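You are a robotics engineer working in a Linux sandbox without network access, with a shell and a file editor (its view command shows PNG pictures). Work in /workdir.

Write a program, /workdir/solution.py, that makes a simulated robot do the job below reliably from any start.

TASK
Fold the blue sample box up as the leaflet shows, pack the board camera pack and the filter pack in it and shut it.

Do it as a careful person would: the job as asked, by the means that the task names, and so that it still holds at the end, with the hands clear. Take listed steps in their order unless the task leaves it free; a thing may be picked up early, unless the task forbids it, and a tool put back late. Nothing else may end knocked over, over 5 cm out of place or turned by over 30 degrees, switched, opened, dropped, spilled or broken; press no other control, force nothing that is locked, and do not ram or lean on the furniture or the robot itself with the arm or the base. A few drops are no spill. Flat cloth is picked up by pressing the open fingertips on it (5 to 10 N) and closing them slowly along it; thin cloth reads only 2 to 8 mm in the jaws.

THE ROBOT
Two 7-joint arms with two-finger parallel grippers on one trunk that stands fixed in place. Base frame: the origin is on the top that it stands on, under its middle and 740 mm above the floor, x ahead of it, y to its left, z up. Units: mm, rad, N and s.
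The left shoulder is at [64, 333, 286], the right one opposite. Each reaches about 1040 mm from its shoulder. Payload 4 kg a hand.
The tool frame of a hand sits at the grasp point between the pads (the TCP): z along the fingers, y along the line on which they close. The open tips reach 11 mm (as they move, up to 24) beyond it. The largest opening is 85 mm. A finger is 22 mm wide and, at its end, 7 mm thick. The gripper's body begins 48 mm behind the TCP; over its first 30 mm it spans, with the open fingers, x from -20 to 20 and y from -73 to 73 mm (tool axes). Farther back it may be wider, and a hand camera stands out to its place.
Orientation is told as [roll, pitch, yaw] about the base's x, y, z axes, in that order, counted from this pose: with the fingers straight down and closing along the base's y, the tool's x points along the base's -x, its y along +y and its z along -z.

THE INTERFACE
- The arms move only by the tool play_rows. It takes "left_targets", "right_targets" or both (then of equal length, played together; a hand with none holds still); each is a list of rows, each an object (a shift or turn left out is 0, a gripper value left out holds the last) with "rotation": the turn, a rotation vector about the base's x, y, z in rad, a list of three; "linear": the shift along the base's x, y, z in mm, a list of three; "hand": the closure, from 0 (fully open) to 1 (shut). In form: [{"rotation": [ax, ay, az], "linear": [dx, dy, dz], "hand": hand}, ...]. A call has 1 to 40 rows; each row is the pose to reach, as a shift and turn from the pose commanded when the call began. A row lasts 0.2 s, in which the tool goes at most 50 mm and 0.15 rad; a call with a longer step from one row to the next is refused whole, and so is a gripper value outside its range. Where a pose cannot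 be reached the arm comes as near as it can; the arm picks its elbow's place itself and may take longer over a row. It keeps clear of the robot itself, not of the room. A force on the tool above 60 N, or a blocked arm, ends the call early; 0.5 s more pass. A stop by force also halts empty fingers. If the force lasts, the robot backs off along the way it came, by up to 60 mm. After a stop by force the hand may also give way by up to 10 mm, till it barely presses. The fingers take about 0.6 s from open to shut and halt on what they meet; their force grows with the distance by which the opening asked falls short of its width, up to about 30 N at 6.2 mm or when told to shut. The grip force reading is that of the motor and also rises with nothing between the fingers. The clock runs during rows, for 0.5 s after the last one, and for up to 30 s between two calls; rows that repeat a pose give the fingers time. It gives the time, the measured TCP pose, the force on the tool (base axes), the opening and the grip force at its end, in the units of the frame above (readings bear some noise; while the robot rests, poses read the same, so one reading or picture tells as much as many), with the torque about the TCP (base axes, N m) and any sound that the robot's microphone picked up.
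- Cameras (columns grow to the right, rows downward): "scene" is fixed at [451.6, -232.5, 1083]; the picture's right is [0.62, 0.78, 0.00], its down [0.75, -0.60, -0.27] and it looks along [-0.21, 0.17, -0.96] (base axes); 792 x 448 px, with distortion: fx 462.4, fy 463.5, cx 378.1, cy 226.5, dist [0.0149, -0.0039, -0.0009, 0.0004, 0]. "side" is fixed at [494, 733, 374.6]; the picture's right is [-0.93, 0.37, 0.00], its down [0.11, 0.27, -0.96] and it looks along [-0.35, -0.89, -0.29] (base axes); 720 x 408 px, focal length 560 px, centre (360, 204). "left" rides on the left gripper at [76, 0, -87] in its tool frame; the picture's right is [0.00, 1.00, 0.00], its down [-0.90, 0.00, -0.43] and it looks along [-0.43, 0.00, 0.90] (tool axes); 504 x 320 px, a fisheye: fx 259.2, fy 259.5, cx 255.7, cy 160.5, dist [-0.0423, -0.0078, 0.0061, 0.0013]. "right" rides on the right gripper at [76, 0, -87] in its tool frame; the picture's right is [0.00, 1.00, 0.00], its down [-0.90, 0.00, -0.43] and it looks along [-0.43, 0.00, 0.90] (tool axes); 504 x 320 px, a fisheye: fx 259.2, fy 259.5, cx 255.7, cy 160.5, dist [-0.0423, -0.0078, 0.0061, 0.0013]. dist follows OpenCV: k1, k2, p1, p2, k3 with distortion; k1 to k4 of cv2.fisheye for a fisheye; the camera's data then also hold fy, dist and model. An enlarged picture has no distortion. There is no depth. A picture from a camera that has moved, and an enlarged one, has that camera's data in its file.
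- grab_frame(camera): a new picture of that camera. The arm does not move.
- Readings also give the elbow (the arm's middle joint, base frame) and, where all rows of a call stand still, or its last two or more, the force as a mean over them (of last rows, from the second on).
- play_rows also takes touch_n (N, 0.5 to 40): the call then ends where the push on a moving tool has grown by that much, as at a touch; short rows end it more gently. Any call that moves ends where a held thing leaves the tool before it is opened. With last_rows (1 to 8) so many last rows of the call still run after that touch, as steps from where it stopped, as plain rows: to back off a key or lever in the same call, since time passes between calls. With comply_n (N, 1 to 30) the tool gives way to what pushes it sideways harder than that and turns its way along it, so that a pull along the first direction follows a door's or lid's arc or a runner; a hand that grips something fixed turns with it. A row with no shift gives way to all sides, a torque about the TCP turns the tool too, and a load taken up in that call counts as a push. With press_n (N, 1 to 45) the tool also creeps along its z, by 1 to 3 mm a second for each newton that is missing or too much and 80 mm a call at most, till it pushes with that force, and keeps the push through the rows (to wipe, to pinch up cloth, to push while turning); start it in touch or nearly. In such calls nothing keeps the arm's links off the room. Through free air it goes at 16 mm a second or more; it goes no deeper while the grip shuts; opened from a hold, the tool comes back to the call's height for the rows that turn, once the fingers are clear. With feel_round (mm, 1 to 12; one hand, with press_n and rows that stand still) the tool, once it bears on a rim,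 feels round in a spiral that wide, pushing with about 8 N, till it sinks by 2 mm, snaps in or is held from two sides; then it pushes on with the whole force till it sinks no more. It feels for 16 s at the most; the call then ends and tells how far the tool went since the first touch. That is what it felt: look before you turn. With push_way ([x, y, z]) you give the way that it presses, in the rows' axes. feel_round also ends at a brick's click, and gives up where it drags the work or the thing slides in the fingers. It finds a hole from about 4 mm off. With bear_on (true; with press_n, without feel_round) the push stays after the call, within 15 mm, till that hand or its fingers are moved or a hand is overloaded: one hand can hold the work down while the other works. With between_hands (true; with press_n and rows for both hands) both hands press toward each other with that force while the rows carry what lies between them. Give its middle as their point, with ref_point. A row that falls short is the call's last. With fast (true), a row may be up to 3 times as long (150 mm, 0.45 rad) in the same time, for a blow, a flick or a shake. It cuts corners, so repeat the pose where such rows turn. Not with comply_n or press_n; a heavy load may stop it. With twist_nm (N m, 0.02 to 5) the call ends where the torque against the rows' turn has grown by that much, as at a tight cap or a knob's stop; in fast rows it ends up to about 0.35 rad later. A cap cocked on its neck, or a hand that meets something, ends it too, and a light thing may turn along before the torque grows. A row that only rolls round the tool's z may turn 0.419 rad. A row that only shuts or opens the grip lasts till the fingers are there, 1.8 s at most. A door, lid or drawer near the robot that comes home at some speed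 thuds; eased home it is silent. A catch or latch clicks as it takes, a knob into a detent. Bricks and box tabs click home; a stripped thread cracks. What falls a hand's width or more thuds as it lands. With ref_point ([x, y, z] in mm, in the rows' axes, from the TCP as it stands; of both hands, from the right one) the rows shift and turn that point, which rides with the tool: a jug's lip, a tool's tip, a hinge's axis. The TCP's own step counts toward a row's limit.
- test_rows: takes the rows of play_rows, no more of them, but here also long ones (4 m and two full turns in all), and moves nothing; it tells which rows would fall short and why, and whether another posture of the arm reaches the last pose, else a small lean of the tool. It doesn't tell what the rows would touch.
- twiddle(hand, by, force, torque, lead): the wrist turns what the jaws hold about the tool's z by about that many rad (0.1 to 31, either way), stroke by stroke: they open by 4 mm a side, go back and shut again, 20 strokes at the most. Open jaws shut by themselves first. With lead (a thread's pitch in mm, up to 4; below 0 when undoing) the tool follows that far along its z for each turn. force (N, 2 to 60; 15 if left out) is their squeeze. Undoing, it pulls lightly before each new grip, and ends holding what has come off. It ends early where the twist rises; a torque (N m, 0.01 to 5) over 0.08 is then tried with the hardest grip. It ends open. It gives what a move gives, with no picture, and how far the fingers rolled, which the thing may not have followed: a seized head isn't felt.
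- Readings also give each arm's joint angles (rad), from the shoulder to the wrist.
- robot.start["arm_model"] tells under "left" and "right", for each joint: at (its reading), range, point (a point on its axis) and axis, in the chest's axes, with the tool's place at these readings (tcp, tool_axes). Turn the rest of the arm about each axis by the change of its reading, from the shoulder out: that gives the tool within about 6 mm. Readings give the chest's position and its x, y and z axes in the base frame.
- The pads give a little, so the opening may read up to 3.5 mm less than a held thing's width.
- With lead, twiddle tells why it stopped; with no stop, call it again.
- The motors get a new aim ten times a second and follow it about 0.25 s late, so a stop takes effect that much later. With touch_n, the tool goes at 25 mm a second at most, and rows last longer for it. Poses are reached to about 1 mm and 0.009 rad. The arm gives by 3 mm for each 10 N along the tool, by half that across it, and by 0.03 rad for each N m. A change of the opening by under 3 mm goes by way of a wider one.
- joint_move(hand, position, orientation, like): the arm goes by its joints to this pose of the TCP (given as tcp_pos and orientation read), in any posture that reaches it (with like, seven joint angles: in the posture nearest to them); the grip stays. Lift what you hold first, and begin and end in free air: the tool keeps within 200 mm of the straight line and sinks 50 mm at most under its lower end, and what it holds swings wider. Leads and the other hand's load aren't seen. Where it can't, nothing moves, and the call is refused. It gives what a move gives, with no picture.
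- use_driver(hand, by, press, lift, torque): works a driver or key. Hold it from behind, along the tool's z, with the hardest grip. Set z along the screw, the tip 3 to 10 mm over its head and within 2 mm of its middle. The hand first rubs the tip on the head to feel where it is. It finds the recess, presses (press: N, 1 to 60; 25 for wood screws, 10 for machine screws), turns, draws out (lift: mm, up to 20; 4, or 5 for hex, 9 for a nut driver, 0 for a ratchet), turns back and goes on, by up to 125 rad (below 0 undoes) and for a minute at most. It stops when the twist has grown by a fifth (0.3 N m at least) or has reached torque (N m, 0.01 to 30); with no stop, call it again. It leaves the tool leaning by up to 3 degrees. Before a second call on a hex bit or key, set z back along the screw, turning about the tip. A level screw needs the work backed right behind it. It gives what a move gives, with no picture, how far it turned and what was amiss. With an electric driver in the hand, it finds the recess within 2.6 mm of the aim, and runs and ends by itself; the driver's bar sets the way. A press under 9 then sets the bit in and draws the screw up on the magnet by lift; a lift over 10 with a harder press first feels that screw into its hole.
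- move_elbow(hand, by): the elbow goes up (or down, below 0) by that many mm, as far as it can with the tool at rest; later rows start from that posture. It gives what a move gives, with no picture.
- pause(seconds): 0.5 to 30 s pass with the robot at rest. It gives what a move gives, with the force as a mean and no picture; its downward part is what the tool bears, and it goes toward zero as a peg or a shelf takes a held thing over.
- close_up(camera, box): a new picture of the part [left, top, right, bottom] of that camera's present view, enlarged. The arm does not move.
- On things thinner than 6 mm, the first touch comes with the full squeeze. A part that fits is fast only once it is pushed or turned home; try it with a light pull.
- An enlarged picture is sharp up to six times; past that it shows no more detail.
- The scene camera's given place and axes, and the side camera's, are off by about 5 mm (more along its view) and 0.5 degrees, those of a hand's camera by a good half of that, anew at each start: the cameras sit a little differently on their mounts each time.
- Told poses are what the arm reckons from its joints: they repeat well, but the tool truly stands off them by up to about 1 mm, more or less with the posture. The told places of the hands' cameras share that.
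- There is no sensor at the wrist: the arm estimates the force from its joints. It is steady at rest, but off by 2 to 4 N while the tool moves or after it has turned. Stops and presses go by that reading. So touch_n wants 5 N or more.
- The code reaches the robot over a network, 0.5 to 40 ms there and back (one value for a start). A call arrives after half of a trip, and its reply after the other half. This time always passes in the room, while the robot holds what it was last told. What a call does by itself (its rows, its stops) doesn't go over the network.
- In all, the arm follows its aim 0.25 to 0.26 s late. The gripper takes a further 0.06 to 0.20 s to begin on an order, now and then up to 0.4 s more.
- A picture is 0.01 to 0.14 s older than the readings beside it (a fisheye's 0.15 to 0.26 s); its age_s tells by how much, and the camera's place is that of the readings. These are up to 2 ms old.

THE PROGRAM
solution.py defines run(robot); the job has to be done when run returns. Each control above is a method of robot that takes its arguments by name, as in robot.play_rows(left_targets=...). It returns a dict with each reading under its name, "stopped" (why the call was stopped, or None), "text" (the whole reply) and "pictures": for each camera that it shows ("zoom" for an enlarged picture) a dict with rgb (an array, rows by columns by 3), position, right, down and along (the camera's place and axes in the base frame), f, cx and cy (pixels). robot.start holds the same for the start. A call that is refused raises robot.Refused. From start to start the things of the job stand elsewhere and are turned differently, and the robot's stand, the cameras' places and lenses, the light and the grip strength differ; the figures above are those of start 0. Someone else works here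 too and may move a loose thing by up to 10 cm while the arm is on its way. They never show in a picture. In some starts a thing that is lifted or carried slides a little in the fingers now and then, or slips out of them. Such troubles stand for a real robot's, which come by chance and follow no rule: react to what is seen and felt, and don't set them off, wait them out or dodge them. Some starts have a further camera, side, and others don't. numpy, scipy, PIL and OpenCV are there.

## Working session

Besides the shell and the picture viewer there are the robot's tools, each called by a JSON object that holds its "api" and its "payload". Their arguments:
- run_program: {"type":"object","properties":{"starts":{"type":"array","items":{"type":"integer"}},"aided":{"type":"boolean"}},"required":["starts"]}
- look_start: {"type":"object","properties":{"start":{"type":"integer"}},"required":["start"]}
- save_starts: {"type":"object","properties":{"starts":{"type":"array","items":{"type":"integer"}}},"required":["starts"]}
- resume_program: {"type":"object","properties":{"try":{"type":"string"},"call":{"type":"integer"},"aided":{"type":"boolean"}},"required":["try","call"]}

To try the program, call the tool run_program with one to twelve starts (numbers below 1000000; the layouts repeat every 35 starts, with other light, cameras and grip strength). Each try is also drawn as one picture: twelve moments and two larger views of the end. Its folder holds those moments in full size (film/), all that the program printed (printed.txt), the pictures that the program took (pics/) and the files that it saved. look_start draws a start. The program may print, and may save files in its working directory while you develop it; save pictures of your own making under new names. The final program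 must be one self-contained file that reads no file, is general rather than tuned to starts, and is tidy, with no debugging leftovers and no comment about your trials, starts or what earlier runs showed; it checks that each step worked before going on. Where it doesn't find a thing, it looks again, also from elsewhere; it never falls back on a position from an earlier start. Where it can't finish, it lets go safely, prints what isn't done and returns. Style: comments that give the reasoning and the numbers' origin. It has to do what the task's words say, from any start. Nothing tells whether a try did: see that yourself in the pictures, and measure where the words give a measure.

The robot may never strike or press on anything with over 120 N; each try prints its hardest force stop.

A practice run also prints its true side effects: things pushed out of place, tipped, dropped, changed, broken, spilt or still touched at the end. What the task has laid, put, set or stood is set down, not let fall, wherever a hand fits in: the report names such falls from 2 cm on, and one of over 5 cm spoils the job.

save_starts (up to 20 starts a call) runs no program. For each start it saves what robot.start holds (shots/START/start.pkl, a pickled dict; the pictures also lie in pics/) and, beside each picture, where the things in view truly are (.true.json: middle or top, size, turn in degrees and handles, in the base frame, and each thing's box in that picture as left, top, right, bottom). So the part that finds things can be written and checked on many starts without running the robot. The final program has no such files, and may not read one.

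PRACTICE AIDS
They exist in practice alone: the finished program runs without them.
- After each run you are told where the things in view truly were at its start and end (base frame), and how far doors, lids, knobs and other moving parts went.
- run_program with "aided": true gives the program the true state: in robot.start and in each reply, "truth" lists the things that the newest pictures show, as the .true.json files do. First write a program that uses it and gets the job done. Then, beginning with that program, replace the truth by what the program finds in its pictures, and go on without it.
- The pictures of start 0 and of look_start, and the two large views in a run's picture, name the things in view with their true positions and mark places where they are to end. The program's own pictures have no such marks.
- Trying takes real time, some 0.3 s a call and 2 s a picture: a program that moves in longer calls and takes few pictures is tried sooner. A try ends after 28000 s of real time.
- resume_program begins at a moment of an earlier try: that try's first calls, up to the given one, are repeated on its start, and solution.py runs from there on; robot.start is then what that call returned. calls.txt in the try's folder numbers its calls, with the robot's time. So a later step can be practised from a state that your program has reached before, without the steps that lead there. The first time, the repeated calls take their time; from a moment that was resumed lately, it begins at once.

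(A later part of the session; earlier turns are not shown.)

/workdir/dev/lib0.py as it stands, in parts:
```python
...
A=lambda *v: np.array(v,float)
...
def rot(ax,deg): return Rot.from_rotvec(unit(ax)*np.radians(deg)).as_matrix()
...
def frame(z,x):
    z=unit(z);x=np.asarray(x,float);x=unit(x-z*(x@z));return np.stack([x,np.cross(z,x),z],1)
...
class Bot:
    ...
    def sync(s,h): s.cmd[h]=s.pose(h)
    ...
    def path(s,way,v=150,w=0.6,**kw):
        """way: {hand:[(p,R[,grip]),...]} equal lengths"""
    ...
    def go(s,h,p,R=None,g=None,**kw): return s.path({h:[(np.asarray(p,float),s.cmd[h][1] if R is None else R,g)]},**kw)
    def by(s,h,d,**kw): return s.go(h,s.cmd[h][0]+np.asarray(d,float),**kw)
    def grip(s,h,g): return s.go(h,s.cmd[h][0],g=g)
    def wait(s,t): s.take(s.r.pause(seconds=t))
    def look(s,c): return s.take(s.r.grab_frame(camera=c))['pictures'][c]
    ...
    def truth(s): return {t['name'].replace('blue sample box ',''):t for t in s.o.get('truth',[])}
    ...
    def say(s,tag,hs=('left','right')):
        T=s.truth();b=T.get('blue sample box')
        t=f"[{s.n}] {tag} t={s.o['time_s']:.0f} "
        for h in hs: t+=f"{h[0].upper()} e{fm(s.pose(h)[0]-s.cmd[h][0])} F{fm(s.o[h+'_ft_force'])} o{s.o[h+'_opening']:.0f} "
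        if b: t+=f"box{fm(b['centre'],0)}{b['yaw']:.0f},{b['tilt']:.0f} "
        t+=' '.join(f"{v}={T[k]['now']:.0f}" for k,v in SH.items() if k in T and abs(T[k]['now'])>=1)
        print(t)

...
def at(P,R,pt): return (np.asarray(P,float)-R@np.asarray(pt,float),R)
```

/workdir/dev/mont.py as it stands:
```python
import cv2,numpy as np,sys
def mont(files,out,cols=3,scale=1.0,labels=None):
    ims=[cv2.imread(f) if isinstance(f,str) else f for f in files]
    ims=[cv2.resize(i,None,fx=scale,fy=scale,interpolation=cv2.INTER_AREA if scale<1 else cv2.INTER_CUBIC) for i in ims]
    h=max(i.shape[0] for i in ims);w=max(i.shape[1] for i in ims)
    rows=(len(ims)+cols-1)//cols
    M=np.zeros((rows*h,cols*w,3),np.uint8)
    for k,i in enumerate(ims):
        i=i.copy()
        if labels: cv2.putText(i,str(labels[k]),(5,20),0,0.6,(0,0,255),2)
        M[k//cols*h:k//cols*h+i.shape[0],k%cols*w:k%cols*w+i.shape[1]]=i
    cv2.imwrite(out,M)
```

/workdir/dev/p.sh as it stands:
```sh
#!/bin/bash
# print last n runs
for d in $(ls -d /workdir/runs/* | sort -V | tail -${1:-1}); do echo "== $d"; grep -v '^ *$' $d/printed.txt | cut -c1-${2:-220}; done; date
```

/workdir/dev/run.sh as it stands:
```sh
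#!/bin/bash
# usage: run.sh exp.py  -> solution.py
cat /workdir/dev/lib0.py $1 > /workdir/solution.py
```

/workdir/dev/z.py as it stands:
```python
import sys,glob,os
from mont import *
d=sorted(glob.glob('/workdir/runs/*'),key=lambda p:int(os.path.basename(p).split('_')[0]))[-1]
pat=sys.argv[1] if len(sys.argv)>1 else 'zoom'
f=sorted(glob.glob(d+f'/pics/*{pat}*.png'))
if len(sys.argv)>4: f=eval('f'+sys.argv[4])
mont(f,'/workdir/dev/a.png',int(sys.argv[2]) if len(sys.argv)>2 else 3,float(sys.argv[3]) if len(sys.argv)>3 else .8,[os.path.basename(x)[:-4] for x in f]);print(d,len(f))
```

```bash
cd /workdir
cat > dev/e10.py <<'E'
def run(robot):
    b=Bot(robot);c,Q=A(249,-27,0),rot(Z,106)
    W=lambda p,R,g=None:(c+Q@np.asarray(p,float),Q@R,g)
    x=62;H=A(x,-54,1.5)
    Rl=frame(-Z,X);s=-1 if Rl[1,1]>0 else 1;pt=A(0,s*42.5,11)
    def push(a,m=12):
        a_=np.radians(a)
        if a<=90: d=A(0,-61*np.cos(a_)-1.5*np.sin(a_),max(1,61*np.sin(a_)-m))
        else: d=rot(X,-a)@A(0,-(61-m),-1.5)
        return W(*at(H+d,Rl,pt))
    # holder to the back
    b.by('right',[0,0,40]);b.sync('right');p,R=b.cmd['right']
    b.go('right',c+Q@A(-55,40,45));b.by('right',[0,0,-40],touch_n=6);b.path({'right':[b.cmd['right']]*6},press_n=15,bear_on=True)
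    b.path({'left':[push(k) for k in range(45,141,5)]},v=200)
    for a in (145,150,155):
        b.path({'left':[push(a)]},v=30);b.wait(4);b.say(f'push{a}',['left'])
    b.path({'left':[push(k) for k in range(150,40,-10)]},v=200);b.say('rel',[])
    a=b.truth()['front wall']['now']
    def hold(a,g): return W(*at(H+rot(X,-a)@A(0,-35,0),rot(X,90-a)@Rl,[0,0,24]),g)
    b.path({'left':[W(*at(H+A(0,-30,35),Rl,[0,0,24]),0),W(*at(H+A(0,0,35),Rl,[0,0,24]),0)]});b.grip('left',1);b.say('grasp',['left'])
    b.by('right',[0,0,120]);b.sync('right');b.go('right',[330,-350,200])
    for h in (20,30,50,60):
        b.by('left',[0,0,h],v=60);b.look('scene');b.say(f'up',['left'])
    b.look('side');b.look('right')
    b.by('left',[0,0,-160],v=60);b.look('scene');b.say(f'down',['left'])
    print(' '*3000)
E
dev/run.sh dev/e10.py
```

```text
(no output)
```

{"api": "resume_program", "payload": {"try": "017_start32", "call": 78, "aided": true}}

```text
start 32: the program ran to its end; ended at 310 s after 28 calls; force stops 0; side effects: sample box front is still touched; picture: runs/018_start32/film.png
truly, at the start (base frame, mm): blue sample box middle [251.0, -30.0, 2.0], turned 104.0 degrees; board camera pack middle [208.0, -333.0, 10.0], turned -120.0 degrees; blue sample box inside top [247.0, -31.0, 3.0], turned 104.0 degrees; filter pack middle [81.0, 159.0, 9.0], turned 98.0 degrees; blue sample box front wall middle [333.0, -10.0, 2.0], turned to 0.0 degrees (shut 90.0, open 0.0); blue sample box right front ear middle [307.0, 95.0, 2.0], turned to -0.0 degrees (shut 90.0, open 0.0); blue sample box left front ear middle [357.0, -116.0, 2.0], turned to -0.0 degrees (shut 90.0, open 0.0)
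truly, at the end (base frame, mm): blue sample box middle [249.0, -27.0, 2.0], turned 106.0 degrees; board camera pack middle [208.0, -333.0, 10.0], turned -120.0 degrees; blue sample box inside top [245.0, -28.0, 3.0], turned 106.0 degrees; filter pack middle [81.0, 159.0, 9.0], turned 98.0 degrees; blue sample box right front ear middle [276.0, 93.0, 31.0], turned to -12.4 degrees (shut 90.0, open 0.0); blue sample box front wall middle [301.0, -12.0, 32.0], turned to 89.9 degrees (shut 90.0, open 0.0); blue sample box right outer wall middle [216.0, 87.0, 2.0], turned to 0.0 degrees (shut 90.0, open 0.0); blue sample box right wall top middle [207.0, 120.0, 2.0], turned to -0.0 degrees (shut 90.0, open 0.0); blue sample box right inner wall middle [198.0, 152.0, 2.0], turned to -0.0 degrees (shut 90.0, open 0.0); blue sample box right back ear middle [139.0, 55.0, 2.0], turned to 0.0 degrees (shut 90.0, open 0.0); blue sample box back wall middle [167.0, -50.0, 2.0], turned to 0.2 degrees (shut 90.0, open 0.0); blue sample box left front ear middle [335.0, -115.0, 31.0], turned to -12.4 degrees (shut 90.0, open 0.0); blue sample box left outer wall middle [281.0, -142.0, 2.0], turned to 0.1 degrees (shut 90.0, open 0.0); blue sample box left back ear middle [199.0, -154.0, 2.0], turned to 0.1 degrees (shut 90.0, open 0.0); blue sample box left wall top middle [291.0, -174.0, 2.0], turned to -0.0 degrees (shut 90.0, open 0.0); blue sample box right lid wing middle [60.0, 22.0, 2.0], turned to -0.4 degrees (shut 90.0, open 0.0)
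truly, parts that move: blue sample box front wall turns from 90 (shut) to 0 (open) degrees: 0 at the start, 0 to 147.1 on the way, 89.9 at the end; blue sample box right front ear turns from 90 (shut) to 0 (open) degrees: -0 at the start, -27.9 to -0 on the way, -12.4 at the end; blue sample box left front ear turns from 90 (shut) to 0 (open) degrees: -0 at the start, -27.9 to -0 on the way, -12.4 at the end; blue sample box left outer wall turns from 90 (shut) to 0 (open) degrees: 0.1 at the start, 0.1 to 0.2 on the way, 0.1 at the end; blue sample box left back ear turns from 90 (shut) to 0 (open) degrees: 0.1 at the start, 0.1 to 0.1 on the way, 0.1 at the end; blue sample box back wall turns from 90 (shut) to 0 (open) degrees: 0.1 at the start, 0 to 0.2 on the way, 0.2 at the end; blue sample box left wall top turns from 90 (shut) to 0 (open) degrees: -0 at the start, -0 to -0 on the way, -0 at the end; blue sample box right outer wall turns from 90 (shut) to 0 (open) degrees: 0 at the start, 0 to 0.1 on the way, 0 at the end
```

```bash
cd /workdir; dev/p.sh
```

```text
== /workdir/runs/018_start32
[7] push145 t=282 L e(0.9 -0.0 1.8) F(3.1 1.2 8.4) o86 box(249 -28 2)106,0 F=140 rfe=-10 lfe=-10
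[9] push150 t=288 L e(1.4 0.3 3.0) F(3.4 1.5 10.4) o86 box(249 -28 2)106,0 F=143 rfe=-18 lfe=-18
[11] push155 t=293 L e(1.7 0.1 3.6) F(3.7 3.2 12.9) o86 box(249 -28 2)106,0 F=147 rfe=-28 lfe=-28
[12] rel t=295 box(249 -28 2)106,0 F=87 rfe=-12 lfe=-12
[14] grasp t=298 L e(0.1 -0.1 0.0) F(0.3 0.7 0.4) o3 box(249 -27 2)106,0 F=90 rfe=-12 lfe=-12
[18] up t=303 L e(-0.1 -0.6 0.1) F(0.0 1.0 -1.2) o3 box(248 -28 18)106,4 F=86 rfe=-12 lfe=-12
[20] up t=304 L e(-0.2 0.3 0.2) F(-0.1 0.6 -0.6) o3 box(249 -27 43)106,9 F=81 rfe=-12 lfe=-12
[22] up t=306 L e(-0.0 0.4 0.2) F(-1.2 -0.8 -0.3) o3 box(251 -26 85)106,18 F=72 rfe=-12 lfe=-12
[24] up t=307 L e(0.4 0.3 0.4) F(-0.1 0.0 -1.9) o3 box(256 -25 135)106,30 F=60 rfe=-12 lfe=-12
[28] down t=310 L e(-0.1 0.2 0.1) F(0.1 -0.2 1.9) o3 box(249 -27 2)106,0 F=90 rfe=-12 lfe=-12
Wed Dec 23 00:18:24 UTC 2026
```

```bash
cd /workdir/dev; python3 z.py "" 2 0.8 "[-4:]"; grep -o "truly, parts.*" ../runs/018_start32/*.txt | head -2
```

```text
/workdir/runs/018_start32 4
```

View /workdir/dev/a.png

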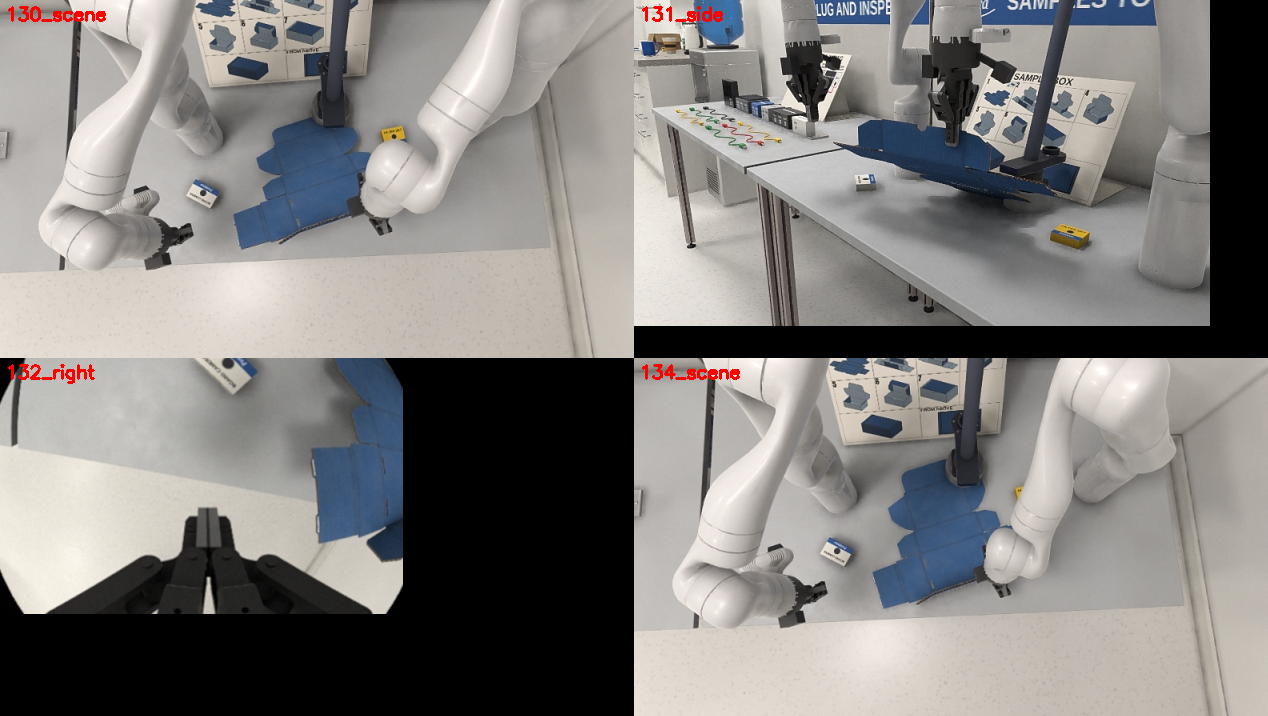

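```bash
cd /workdir
cat > dev/e11.py <<'E'
def run(robot):
    b=Bot(robot);c,Q=A(249,-27,0),rot(Z,106)
    W=lambda p,R,g=None:(c+Q@np.asarray(p,float),Q@R,g)
    Rl=frame(-Z,X);print(Q.T@b.cmd['right'][1])
    b.go('right',c+Q@A(-65,100,60));b.by('right',[0,0,-25]);b.by('right',[0,0,-20],touch_n=6);b.path({'right':[b.cmd['right']]*6},press_n=15,bear_on=True)
    HB=A(62,54,1.5)
    def hold(th):
        F=HB+rot(X,-th)@A(0,-108,0);R=rot(X,-min(th,25))
        return W(*at(F+R@A(0,0,35),R@Rl,[0,0,24]))
    lo=0
    for th in (20,45,70):
        b.path({'left':[hold(k) for k in range(lo,th+1,5)]},v=80);b.look('scene');b.say(f'th{th}');lo=th
    b.wait(6);b.look('side')
    b.path({'left':[hold(k) for k in range(70,39,-5)]},v=80);b.say('back40')
    b.by('right',[0,0,30]);b.sync('right');b.say('off');b.go('right',c+Q@A(-220,60,150));b.look('scene');b.say('away')
    b.path({'left':[hold(k) for k in range(40,-1,-5)]},v=80);b.look('scene');b.say('down');b.look('side')
    print(' '*3000)
E
dev/run.sh dev/e11.py; tail -1 runs/018_start32/calls.txt
```

```text
106 310.5 s grab_frame
```

{"api": "resume_program", "payload": {"try": "018_start32", "call": 106, "aided": true}}

```text
start 32: the program ran to its end; ended at 334 s after 19 calls; force stops 0; side effects: sample box front is still touched; picture: runs/019_start32/film.png
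truly, at the start (base frame, mm): blue sample box middle [251.0, -30.0, 2.0], turned 104.0 degrees; board camera pack middle [208.0, -333.0, 10.0], turned -120.0 degrees; blue sample box inside top [247.0, -31.0, 3.0], turned 104.0 degrees; filter pack middle [81.0, 159.0, 9.0], turned 98.0 degrees; blue sample box front wall middle [333.0, -10.0, 2.0], turned to 0.0 degrees (shut 90.0, open 0.0); blue sample box right front ear middle [307.0, 95.0, 2.0], turned to -0.0 degrees (shut 90.0, open 0.0); blue sample box left front ear middle [357.0, -116.0, 2.0], turned to -0.0 degrees (shut 90.0, open 0.0)
truly, at the end (base frame, mm): blue sample box middle [249.0, -28.0, 2.0], turned 106.0 degrees; board camera pack middle [208.0, -333.0, 10.0], turned -120.0 degrees; blue sample box inside top [245.0, -29.0, 3.0], turned 106.0 degrees; filter pack middle [81.0, 159.0, 9.0], turned 98.0 degrees; blue sample box right front ear middle [276.0, 92.0, 31.0], turned to -12.3 degrees (shut 90.0, open 0.0); blue sample box front wall middle [301.0, -13.0, 32.0], turned to 89.9 degrees (shut 90.0, open 0.0); blue sample box right outer wall middle [216.0, 86.0, 2.0], turned to 0.0 degrees (shut 90.0, open 0.0); blue sample box right wall top middle [207.0, 118.0, 2.0], turned to -0.0 degrees (shut 90.0, open 0.0); blue sample box right inner wall middle [197.0, 150.0, 2.0], turned to -0.0 degrees (shut 90.0, open 0.0); blue sample box right back ear middle [139.0, 53.0, 2.0], turned to 0.0 degrees (shut 90.0, open 0.0); blue sample box left inner wall middle [301.0, -207.0, 2.0], turned to -0.0 degrees (shut 90.0, open 0.0); blue sample box back wall middle [168.0, -52.0, 2.0], turned to 0.0 degrees (shut 90.0, open 0.0); blue sample box left wall top middle [292.0, -175.0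, 2.0], turned to -0.0 degrees (shut 90.0, open 0.0); blue sample box left front ear middle [336.0, -116.0, 31.0], turned to -12.3 degrees (shut 90.0, open 0.0); blue sample box left back ear middle [200.0, -156.0, 2.0], turned to 0.5 degrees (shut 90.0, open 0.0); blue sample box left outer wall middle [282.0, -143.0, 2.0], turned to 0.5 degrees (shut 90.0, open 0.0)
truly, parts that move: blue sample box front wall turns from 90 (shut) to 0 (open) degrees: 0 at the start, 0 to 147.1 on the way, 89.9 at the end; blue sample box right front ear turns from 90 (shut) to 0 (open) degrees: -0 at the start, -27.9 to -0 on the way, -12.3 at the end; blue sample box left front ear turns from 90 (shut) to 0 (open) degrees: -0 at the start, -27.9 to -0 on the way, -12.3 at the end; blue sample box left outer wall turns from 90 (shut) to 0 (open) degrees: 0.2 at the start, -4.4 to 0.5 on the way, 0.5 at the end; blue sample box left back ear turns from 90 (shut) to 0 (open) degrees: 0.1 at the start, 0.1 to 0.5 on the way, 0.5 at the end; blue sample box back wall turns from 90 (shut) to 0 (open) degrees: 0.1 at the start, 0 to 6 on the way, 0 at the end; blue sample box right outer wall turns from 90 (shut) to 0 (open) degrees: 0 at the start, 0 to 0.1 on the way, 0 at the end; blue sample box left wall top turns from 90 (shut) to 0 (open) degrees: -0 at the start, -0 to -0 on the way, -0 at the end
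```

```bash
cd /workdir; dev/p.sh; cd dev;python3 z.py side 2 0.9 "[-2:]"
```

```text
== /workdir/runs/019_start32
[[ 0.   1.   0.1]
 [ 1.  -0.  -0. ]
 [ 0.   0.1 -1. ]]
   >> right hand out of reach, approached as far as the arm can: row 7 (row 7: joint 4, 7 at its end (1 is at the shoulder); short by 8.0 mm and 0.0 rad)
   >> right hand out of reach, approached as far as the arm can: row 1 (row 1: joint 4, 7 at its end (1 is at the shoulder); short by 18.0 mm and 0.0 rad)
   >> right hand out of reach, approached as far as the arm can: row 1 (row 1: joint 4, 7 at its end (1 is at the shoulder); short by 17.0 mm and 0.0 rad)
   >> right hand out of reach, approached as far as the arm can: row 1 (row 1: joint 4, 7 at its end (1 is at the shoulder); short by 0.0 mm and 0.0 rad)
[6] th20 t=318 L e(0.2 -0.2 0.0) F(1.0 -0.5 0.6) o3 R e(0.1 0.0 -0.1) F(0.3 0.0 -0.3) o0 box(243 -29 30)106,9 F=101 B=2 rfe=-12 lfe=-12
[8] th45 t=320 L e(0.1 -0.5 0.6) F(1.0 -0.1 0.1) o3 R e(0.1 -0.1 -0.1) F(0.8 0.4 -1.2) o0 box(221 -36 63)106,16 F=99 B=2 rfe=-12 lfe=-12
[10] th70 t=321 L e(0.7 -0.0 -0.2) F(2.9 0.0 -0.2) o3 R e(0.0 -0.1 0.0) F(0.3 0.1 -1.7) o0 box(188 -45 78)107,27 F=88 B=6 rfe=-12 lfe=-12 lo=-4
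[13] back40 t=330 L e(0.6 -0.1 -0.1) F(-0.8 -1.3 2.3) o3 R e(0.1 -0.1 0.0) F(0.9 -0.3 -1.5) o0 box(228 -33 54)106,17 F=98 B=4 rfe=-12 lfe=-12 lo=-2
[14] off t=331 L e(0.3 -0.4 0.0) F(-1.0 -0.9 2.2) o3 R e(0.0 0.0 0.0) F(0.0 0.3 -1.6) o0 box(227 -34 54)106,17 F=98 B=4 rfe=-12 lfe=-12 lo=-2
[16] away t=332 L e(0.2 -0.3 0.1) F(-0.7 -0.8 2.0) o3 R e(-0.6 0.0 -0.3) F(0.3 0.0 -1.6) o0 box(227 -34 55)106,17 F=98 B=4 rfe=-12 lfe=-12 lo=-2
[18] down t=334 L e(0.3 -0.9 0.4) F(-0.8 -0.9 2.0) o3 R e(-0.5 0.3 -0.6) F(0.3 1.1 -1.7) o0 box(249 -28 2)106,0 F=90 rfe=-12 lfe=-12
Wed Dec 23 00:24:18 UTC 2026
/workdir/runs/019_start32 2
```

View /workdir/dev/a.png

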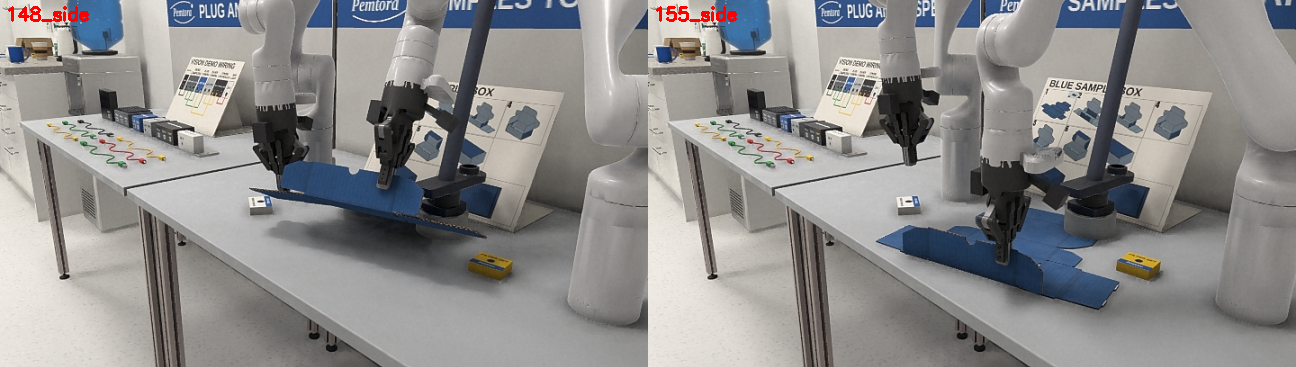

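```bash
cd /workdir; cat > dev/e11.py <<'E'
def run(robot):
    b=Bot(robot);c,Q=A(249,-27,0),rot(Z,106)
    W=lambda p,R,g=None:(c+Q@np.asarray(p,float),Q@R,g)
    Rl=frame(-Z,X)
    b.by('left',[0,0,5]);c,Q=A(262,0,0),rot(Z,90)
    HB=A(62,54,1.5)
    def hold(th):
        F=HB+rot(X,-th)@A(0,-108,0);R=rot(X,-min(th,25))
        return W(*at(F+R@A(0,0,35),R@Rl,[0,0,24]))
    p,R,_=hold(0);b.go('left',p+5*Z,R,v=60);b.go('left',p,R);b.say('canon')
    b.go('right',c+Q@A(-62,100,60),Q@frame(-Z,Y));b.by('right',[0,0,-25]);b.by('right',[0,0,-20],touch_n=6);b.path({'right':[b.cmd['right']]*6},press_n=15,bear_on=True)
    lo=0
    for th in (20,45,70):
        b.path({'left':[hold(k) for k in range(lo,th+1,5)]},v=80);b.look('scene');b.say(f'th{th}');lo=th
    b.wait(6);b.look('side')
    b.path({'left':[hold(k) for k in range(70,39,-5)]},v=80);b.say('back40')
    b.by('right',[0,0,30]);b.sync('right');b.say('off');b.go('right',c+Q@A(-200,0,250));b.look('scene');b.say('away')
    b.path({'left':[hold(k) for k in range(40,-1,-5)]},v=80);b.look('scene');b.say('down');b.look('side')
    print(' '*3000)
E
dev/run.sh dev/e11.py
```

```text
(no output)
```

{"api": "resume_program", "payload": {"try": "018_start32", "call": 106, "aided": true}}

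```text
start 32: the program ran to its end; ended at 339 s after 22 calls; force stops 0; side effects: sample box front is still touched; sample box flap is still touched; picture: runs/020_start32/film.png
truly, at the start (base frame, mm): blue sample box middle [251.0, -30.0, 2.0], turned 104.0 degrees; board camera pack middle [208.0, -333.0, 10.0], turned -120.0 degrees; blue sample box inside top [247.0, -31.0, 3.0], turned 104.0 degrees; filter pack middle [81.0, 159.0, 9.0], turned 98.0 degrees; blue sample box front wall middle [333.0, -10.0, 2.0], turned to 0.0 degrees (shut 90.0, open 0.0); blue sample box right front ear middle [307.0, 95.0, 2.0], turned to -0.0 degrees (shut 90.0, open 0.0); blue sample box left front ear middle [357.0, -116.0, 2.0], turned to -0.0 degrees (shut 90.0, open 0.0)
truly, at the end (base frame, mm): blue sample box middle [261.0, 0.0, 2.0], turned 90.0 degrees; board camera pack middle [208.0, -333.0, 10.0], turned -120.0 degrees; blue sample box inside top [257.0, 0.0, 3.0], turned 90.0 degrees; filter pack middle [81.0, 159.0, 9.0], turned 98.0 degrees; blue sample box right front ear middle [320.0, 108.0, 31.0], turned to -12.3 degrees (shut 90.0, open 0.0); blue sample box front wall middle [315.0, 0.0, 32.0], turned to 89.6 degrees (shut 90.0, open 0.0); blue sample box right outer wall middle [261.0, 119.0, 2.0], turned to 0.0 degrees (shut 90.0, open 0.0); blue sample box right wall top middle [261.0, 152.0, 2.0], turned to -0.0 degrees (shut 90.0, open 0.0); blue sample box right inner wall middle [261.0, 186.0, 2.0], turned to -0.0 degrees (shut 90.0, open 0.0); blue sample box right back ear middle [178.0, 108.0, 7.0], turned to 0.0 degrees (shut 90.0, open 0.0); blue sample box back wall middle [177.0, 0.0, 7.0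], turned to 9.9 degrees (shut 90.0, open 0.0); blue sample box left front ear middle [320.0, -109.0, 31.0], turned to -12.3 degrees (shut 90.0, open 0.0); blue sample box left outer wall middle [261.0, -119.0, 2.0], turned to 0.9 degrees (shut 90.0, open 0.0); blue sample box left back ear middle [178.0, -109.0, 7.0], turned to 0.7 degrees (shut 90.0, open 0.0); blue sample box right lid wing middle [94.0, 99.0, 18.0], turned to -0.0 degrees (shut 90.0, open 0.0); blue sample box left wall top middle [261.0, -153.0, 2.0], turned to -0.0 degrees (shut 90.0, open 0.0)
truly, parts that move: blue sample box front wall turns from 90 (shut) to 0 (open) degrees: 0 at the start, 0 to 90.1 on the way, 89.6 at the end; blue sample box right front ear turns from 90 (shut) to 0 (open) degrees: -0 at the start, -12.4 to -0 on the way, -12.3 at the end; blue sample box left front ear turns from 90 (shut) to 0 (open) degrees: -0 at the start, -12.4 to -0 on the way, -12.3 at the end; blue sample box right outer wall turns from 90 (shut) to 0 (open) degrees: 0 at the start, 0 to 0 on the way, 0 at the end; blue sample box right wall top turns from 90 (shut) to 0 (open) degrees: -0 at the start, -0 to -0 on the way, -0 at the end; blue sample box right inner wall turns from 90 (shut) to 0 (open) degrees: -0 at the start, -0 to -0 on the way, -0 at the end; blue sample box right back ear turns from 90 (shut) to 0 (open) degrees: 0 at the start, 0 to 0 on the way, 0 at the end; blue sample box back wall turns from 90 (shut) to 0 (open) degrees: 0.2 at the start, 0.1 to 68.5 on the way, 9.9 at the end
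```

```bash
cd /workdir; dev/p.sh; cd dev;python3 z.py side 2 0.9 "[-2:]"
```

```text
== /workdir/runs/020_start32
[3] canon t=313 L e(0.4 -0.2 0.0) F(-1.1 -0.6 2.5) o3 R e(0.0 0.0 0.0) F(-0.3 -0.5 0.9) o0 box(262 0 2)90,0 F=90 rfe=-12 lfe=-12
   >> right hand out of reach, approached as far as the arm can: row 13 (row 13: the arm would meet the robot's body; short by 18.0 mm and 0.017 rad)
[9] th20 t=322 L e(0.9 -0.1 -0.4) F(0.4 -2.0 -2.5) o3 R e(0.0 0.2 0.1) F(-0.4 -0.9 14.8) o0 box(259 0 20)90,19 F=90 B=19 rfe=-12 lfe=-12 lo=1
[11] th45 t=323 L e(0.6 0.6 -0.5) F(0.8 -1.3 -0.7) o3 R e(0.0 0.4 0.1) F(-0.9 -0.8 15.6) o0 box(246 0 40)90,44 F=71 B=44 rfe=-12 lfe=-12 lo=1
[13] th70 t=325 L e(0.9 0.3 0.1) F(2.0 -1.6 -1.9) o3 R e(0.0 0.5 0.1) F(-1.3 -1.4 15.4) o0 box(227 0 52)91,69 F=46 B=68 rfe=-12 lfe=-12 lo=1
[16] back40 t=333 L e(0.5 0.3 0.1) F(-1.7 0.0 2.6) o3 R e(0.1 0.4 0.1) F(-1.4 -0.9 15.5) o0 box(250 0 36)90,40 F=75 B=39 rfe=-12 lfe=-12 lo=1
[17] off t=334 L e(0.4 0.3 0.3) F(-2.0 -0.4 2.1) o3 R e(0.0 0.0 0.0) F(0.2 0.8 -2.0) o0 box(249 0 37)90,40 F=75 B=39 rfe=-12 lfe=-12
[19] away t=336 L e(0.4 0.2 0.3) F(-0.9 0.9 1.8) o3 R e(-0.5 0.6 0.1) F(-0.3 1.1 -2.6) o0 box(249 0 37)90,39 F=76 B=38 rfe=-12 lfe=-12
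[21] down t=339 L e(-0.4 -0.2 0.7) F(-1.5 0.3 3.3) o3 R e(-0.5 0.6 -0.1) F(0.5 0.9 -1.3) o0 box(261 0 2)90,0 F=90 B=10 rfe=-12 lfe=-12
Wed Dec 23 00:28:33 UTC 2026
/workdir/runs/020_start32 2
```

View /workdir/dev/a.png

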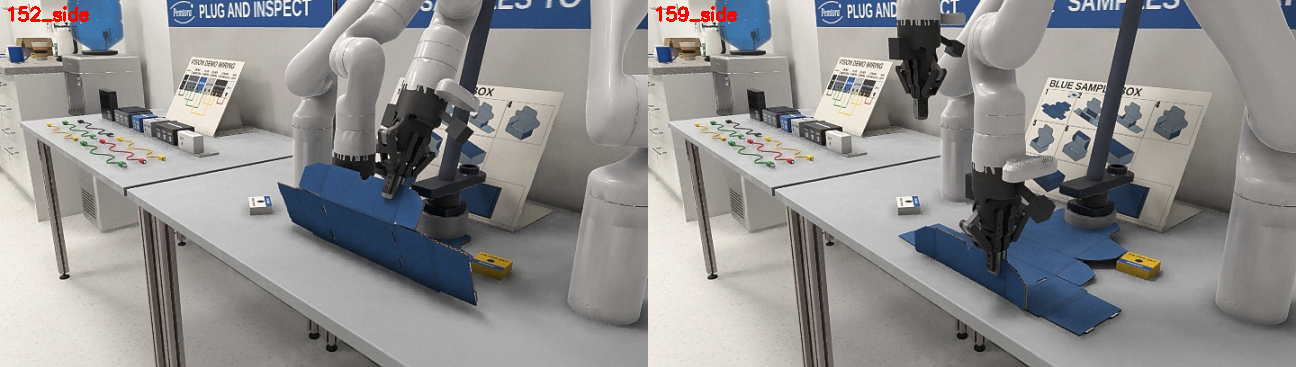

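```bash
cd /workdir
python3 - <<'E'
import pickle,numpy as np,json
np.set_printoptions(precision=2,suppress=True,linewidth=200)
s=pickle.load(open('shots/32/start.pkl','rb'))
m=s['arm_model']['left'];print(m if not isinstance(m,dict) else {k:v for k,v in m.items()})
print(s['arm_model']['right'] if 0 else '', s['right_joint angles'], s['left_joint angles'],s['chest position'])
for i in (2,23,26,31,33,32,0):
    s=pickle.load(open(f'shots/{i}/start.pkl','rb'));print(i,s['chest position'],s['left_tcp_pos'],s['right_tcp_pos'],s['left_elbow'])
E
cd dev; python3 -c "
from mont import *
import os
mont([f'../shots/{i}/pics/000_scene.png' for i in (2,23,26,31,33)]+[f'../shots/{i}/pics/000_side.png' for i in (2,23,26,31,33) if os.path.exists(f'../shots/{i}/pics/000_side.png')][:4],'a.png',3,.62)"
```

```text
{'at': [0.28676, 0.60545, -0.42377, 0.98768, 0.23649, 1.59017, 2.50385], 'range': [[-3.05433, 3.05433], [-2.19911, 2.19911], [-3.05433, 3.05433], [0.03491, 2.53073], [-3.05433, 3.05433], [-2.04204, 2.04204], [-3.05433, 3.05433]], 'point': [[60.0, 330.0, -128.3], [61.5, 335.2, 0.0], [178.2, 307.4, 173.0], [289.3, 268.6, 347.5], [453.1, 139.6, 353.1], [538.1, 76.5, 355.2], [538.1, 76.3, 187.7]], 'axis': [[0.0, 0.0, -1.0], [0.2829, 0.9592, 0.0], [0.5459, -0.161, 0.8222], [0.5822, 0.7787, -0.2341], [0.8036, -0.5949, 0.0198], [0.595, 0.8038, 0.0003], [0.0004, 0.0, -1.0]], 'slides': [False, False, False, False, False, False, False], 'tcp': [538.1, 76.3, 45.7], 'tool_axes': [[-1.0, -0.0005, -0.0004], [-0.0005, 1.0, 0.0], [0.0004, 0.0, -1.0]]}
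 [0.155, 0.623, 0.874, 1.33, -0.469, 1.4, -2.442] [0.286, 0.606, -0.424, 0.988, 0.237, 1.59, 2.505] [0.1, 0.2, 285.7]
2 [-0.0, -0.1, 285.9] [64.7, 801.1, 251.0] [375.9, 16.7, 252.8] [83.0, 505.9, 668.1]
23 [-0.1, 0.0, 285.6] [543.5, -21.4, 336.6] [454.3, -472.6, 241.8] [304.9, 176.0, 591.9]
26 [-0.2, 0.0, 286.0] [542.7, -11.1, 332.7] [459.4, -552.1, 287.5] [294.9, 177.9, 600.0]
31 [-0.0, -0.2, 285.8] [65.4, 801.7, 299.0] [373.6, 37.0, 269.5] [98.9, 494.8, 670.9]
33 [0.0, -0.2, 285.8] [416.3, 627.9, 303.3] [375.6, 21.3, 337.7] [192.9, 414.1, 676.0]
32 [0.1, 0.2, 285.7] [538.1, 76.2, 331.4] [547.3, -493.9, 258.9] [289.2, 268.9, 632.9]
0 [-0.1, 0.1, 285.8] [368.0, -75.0, 327.4] [389.6, -565.6, 341.4] [183.0, 179.0, 659.0]
```

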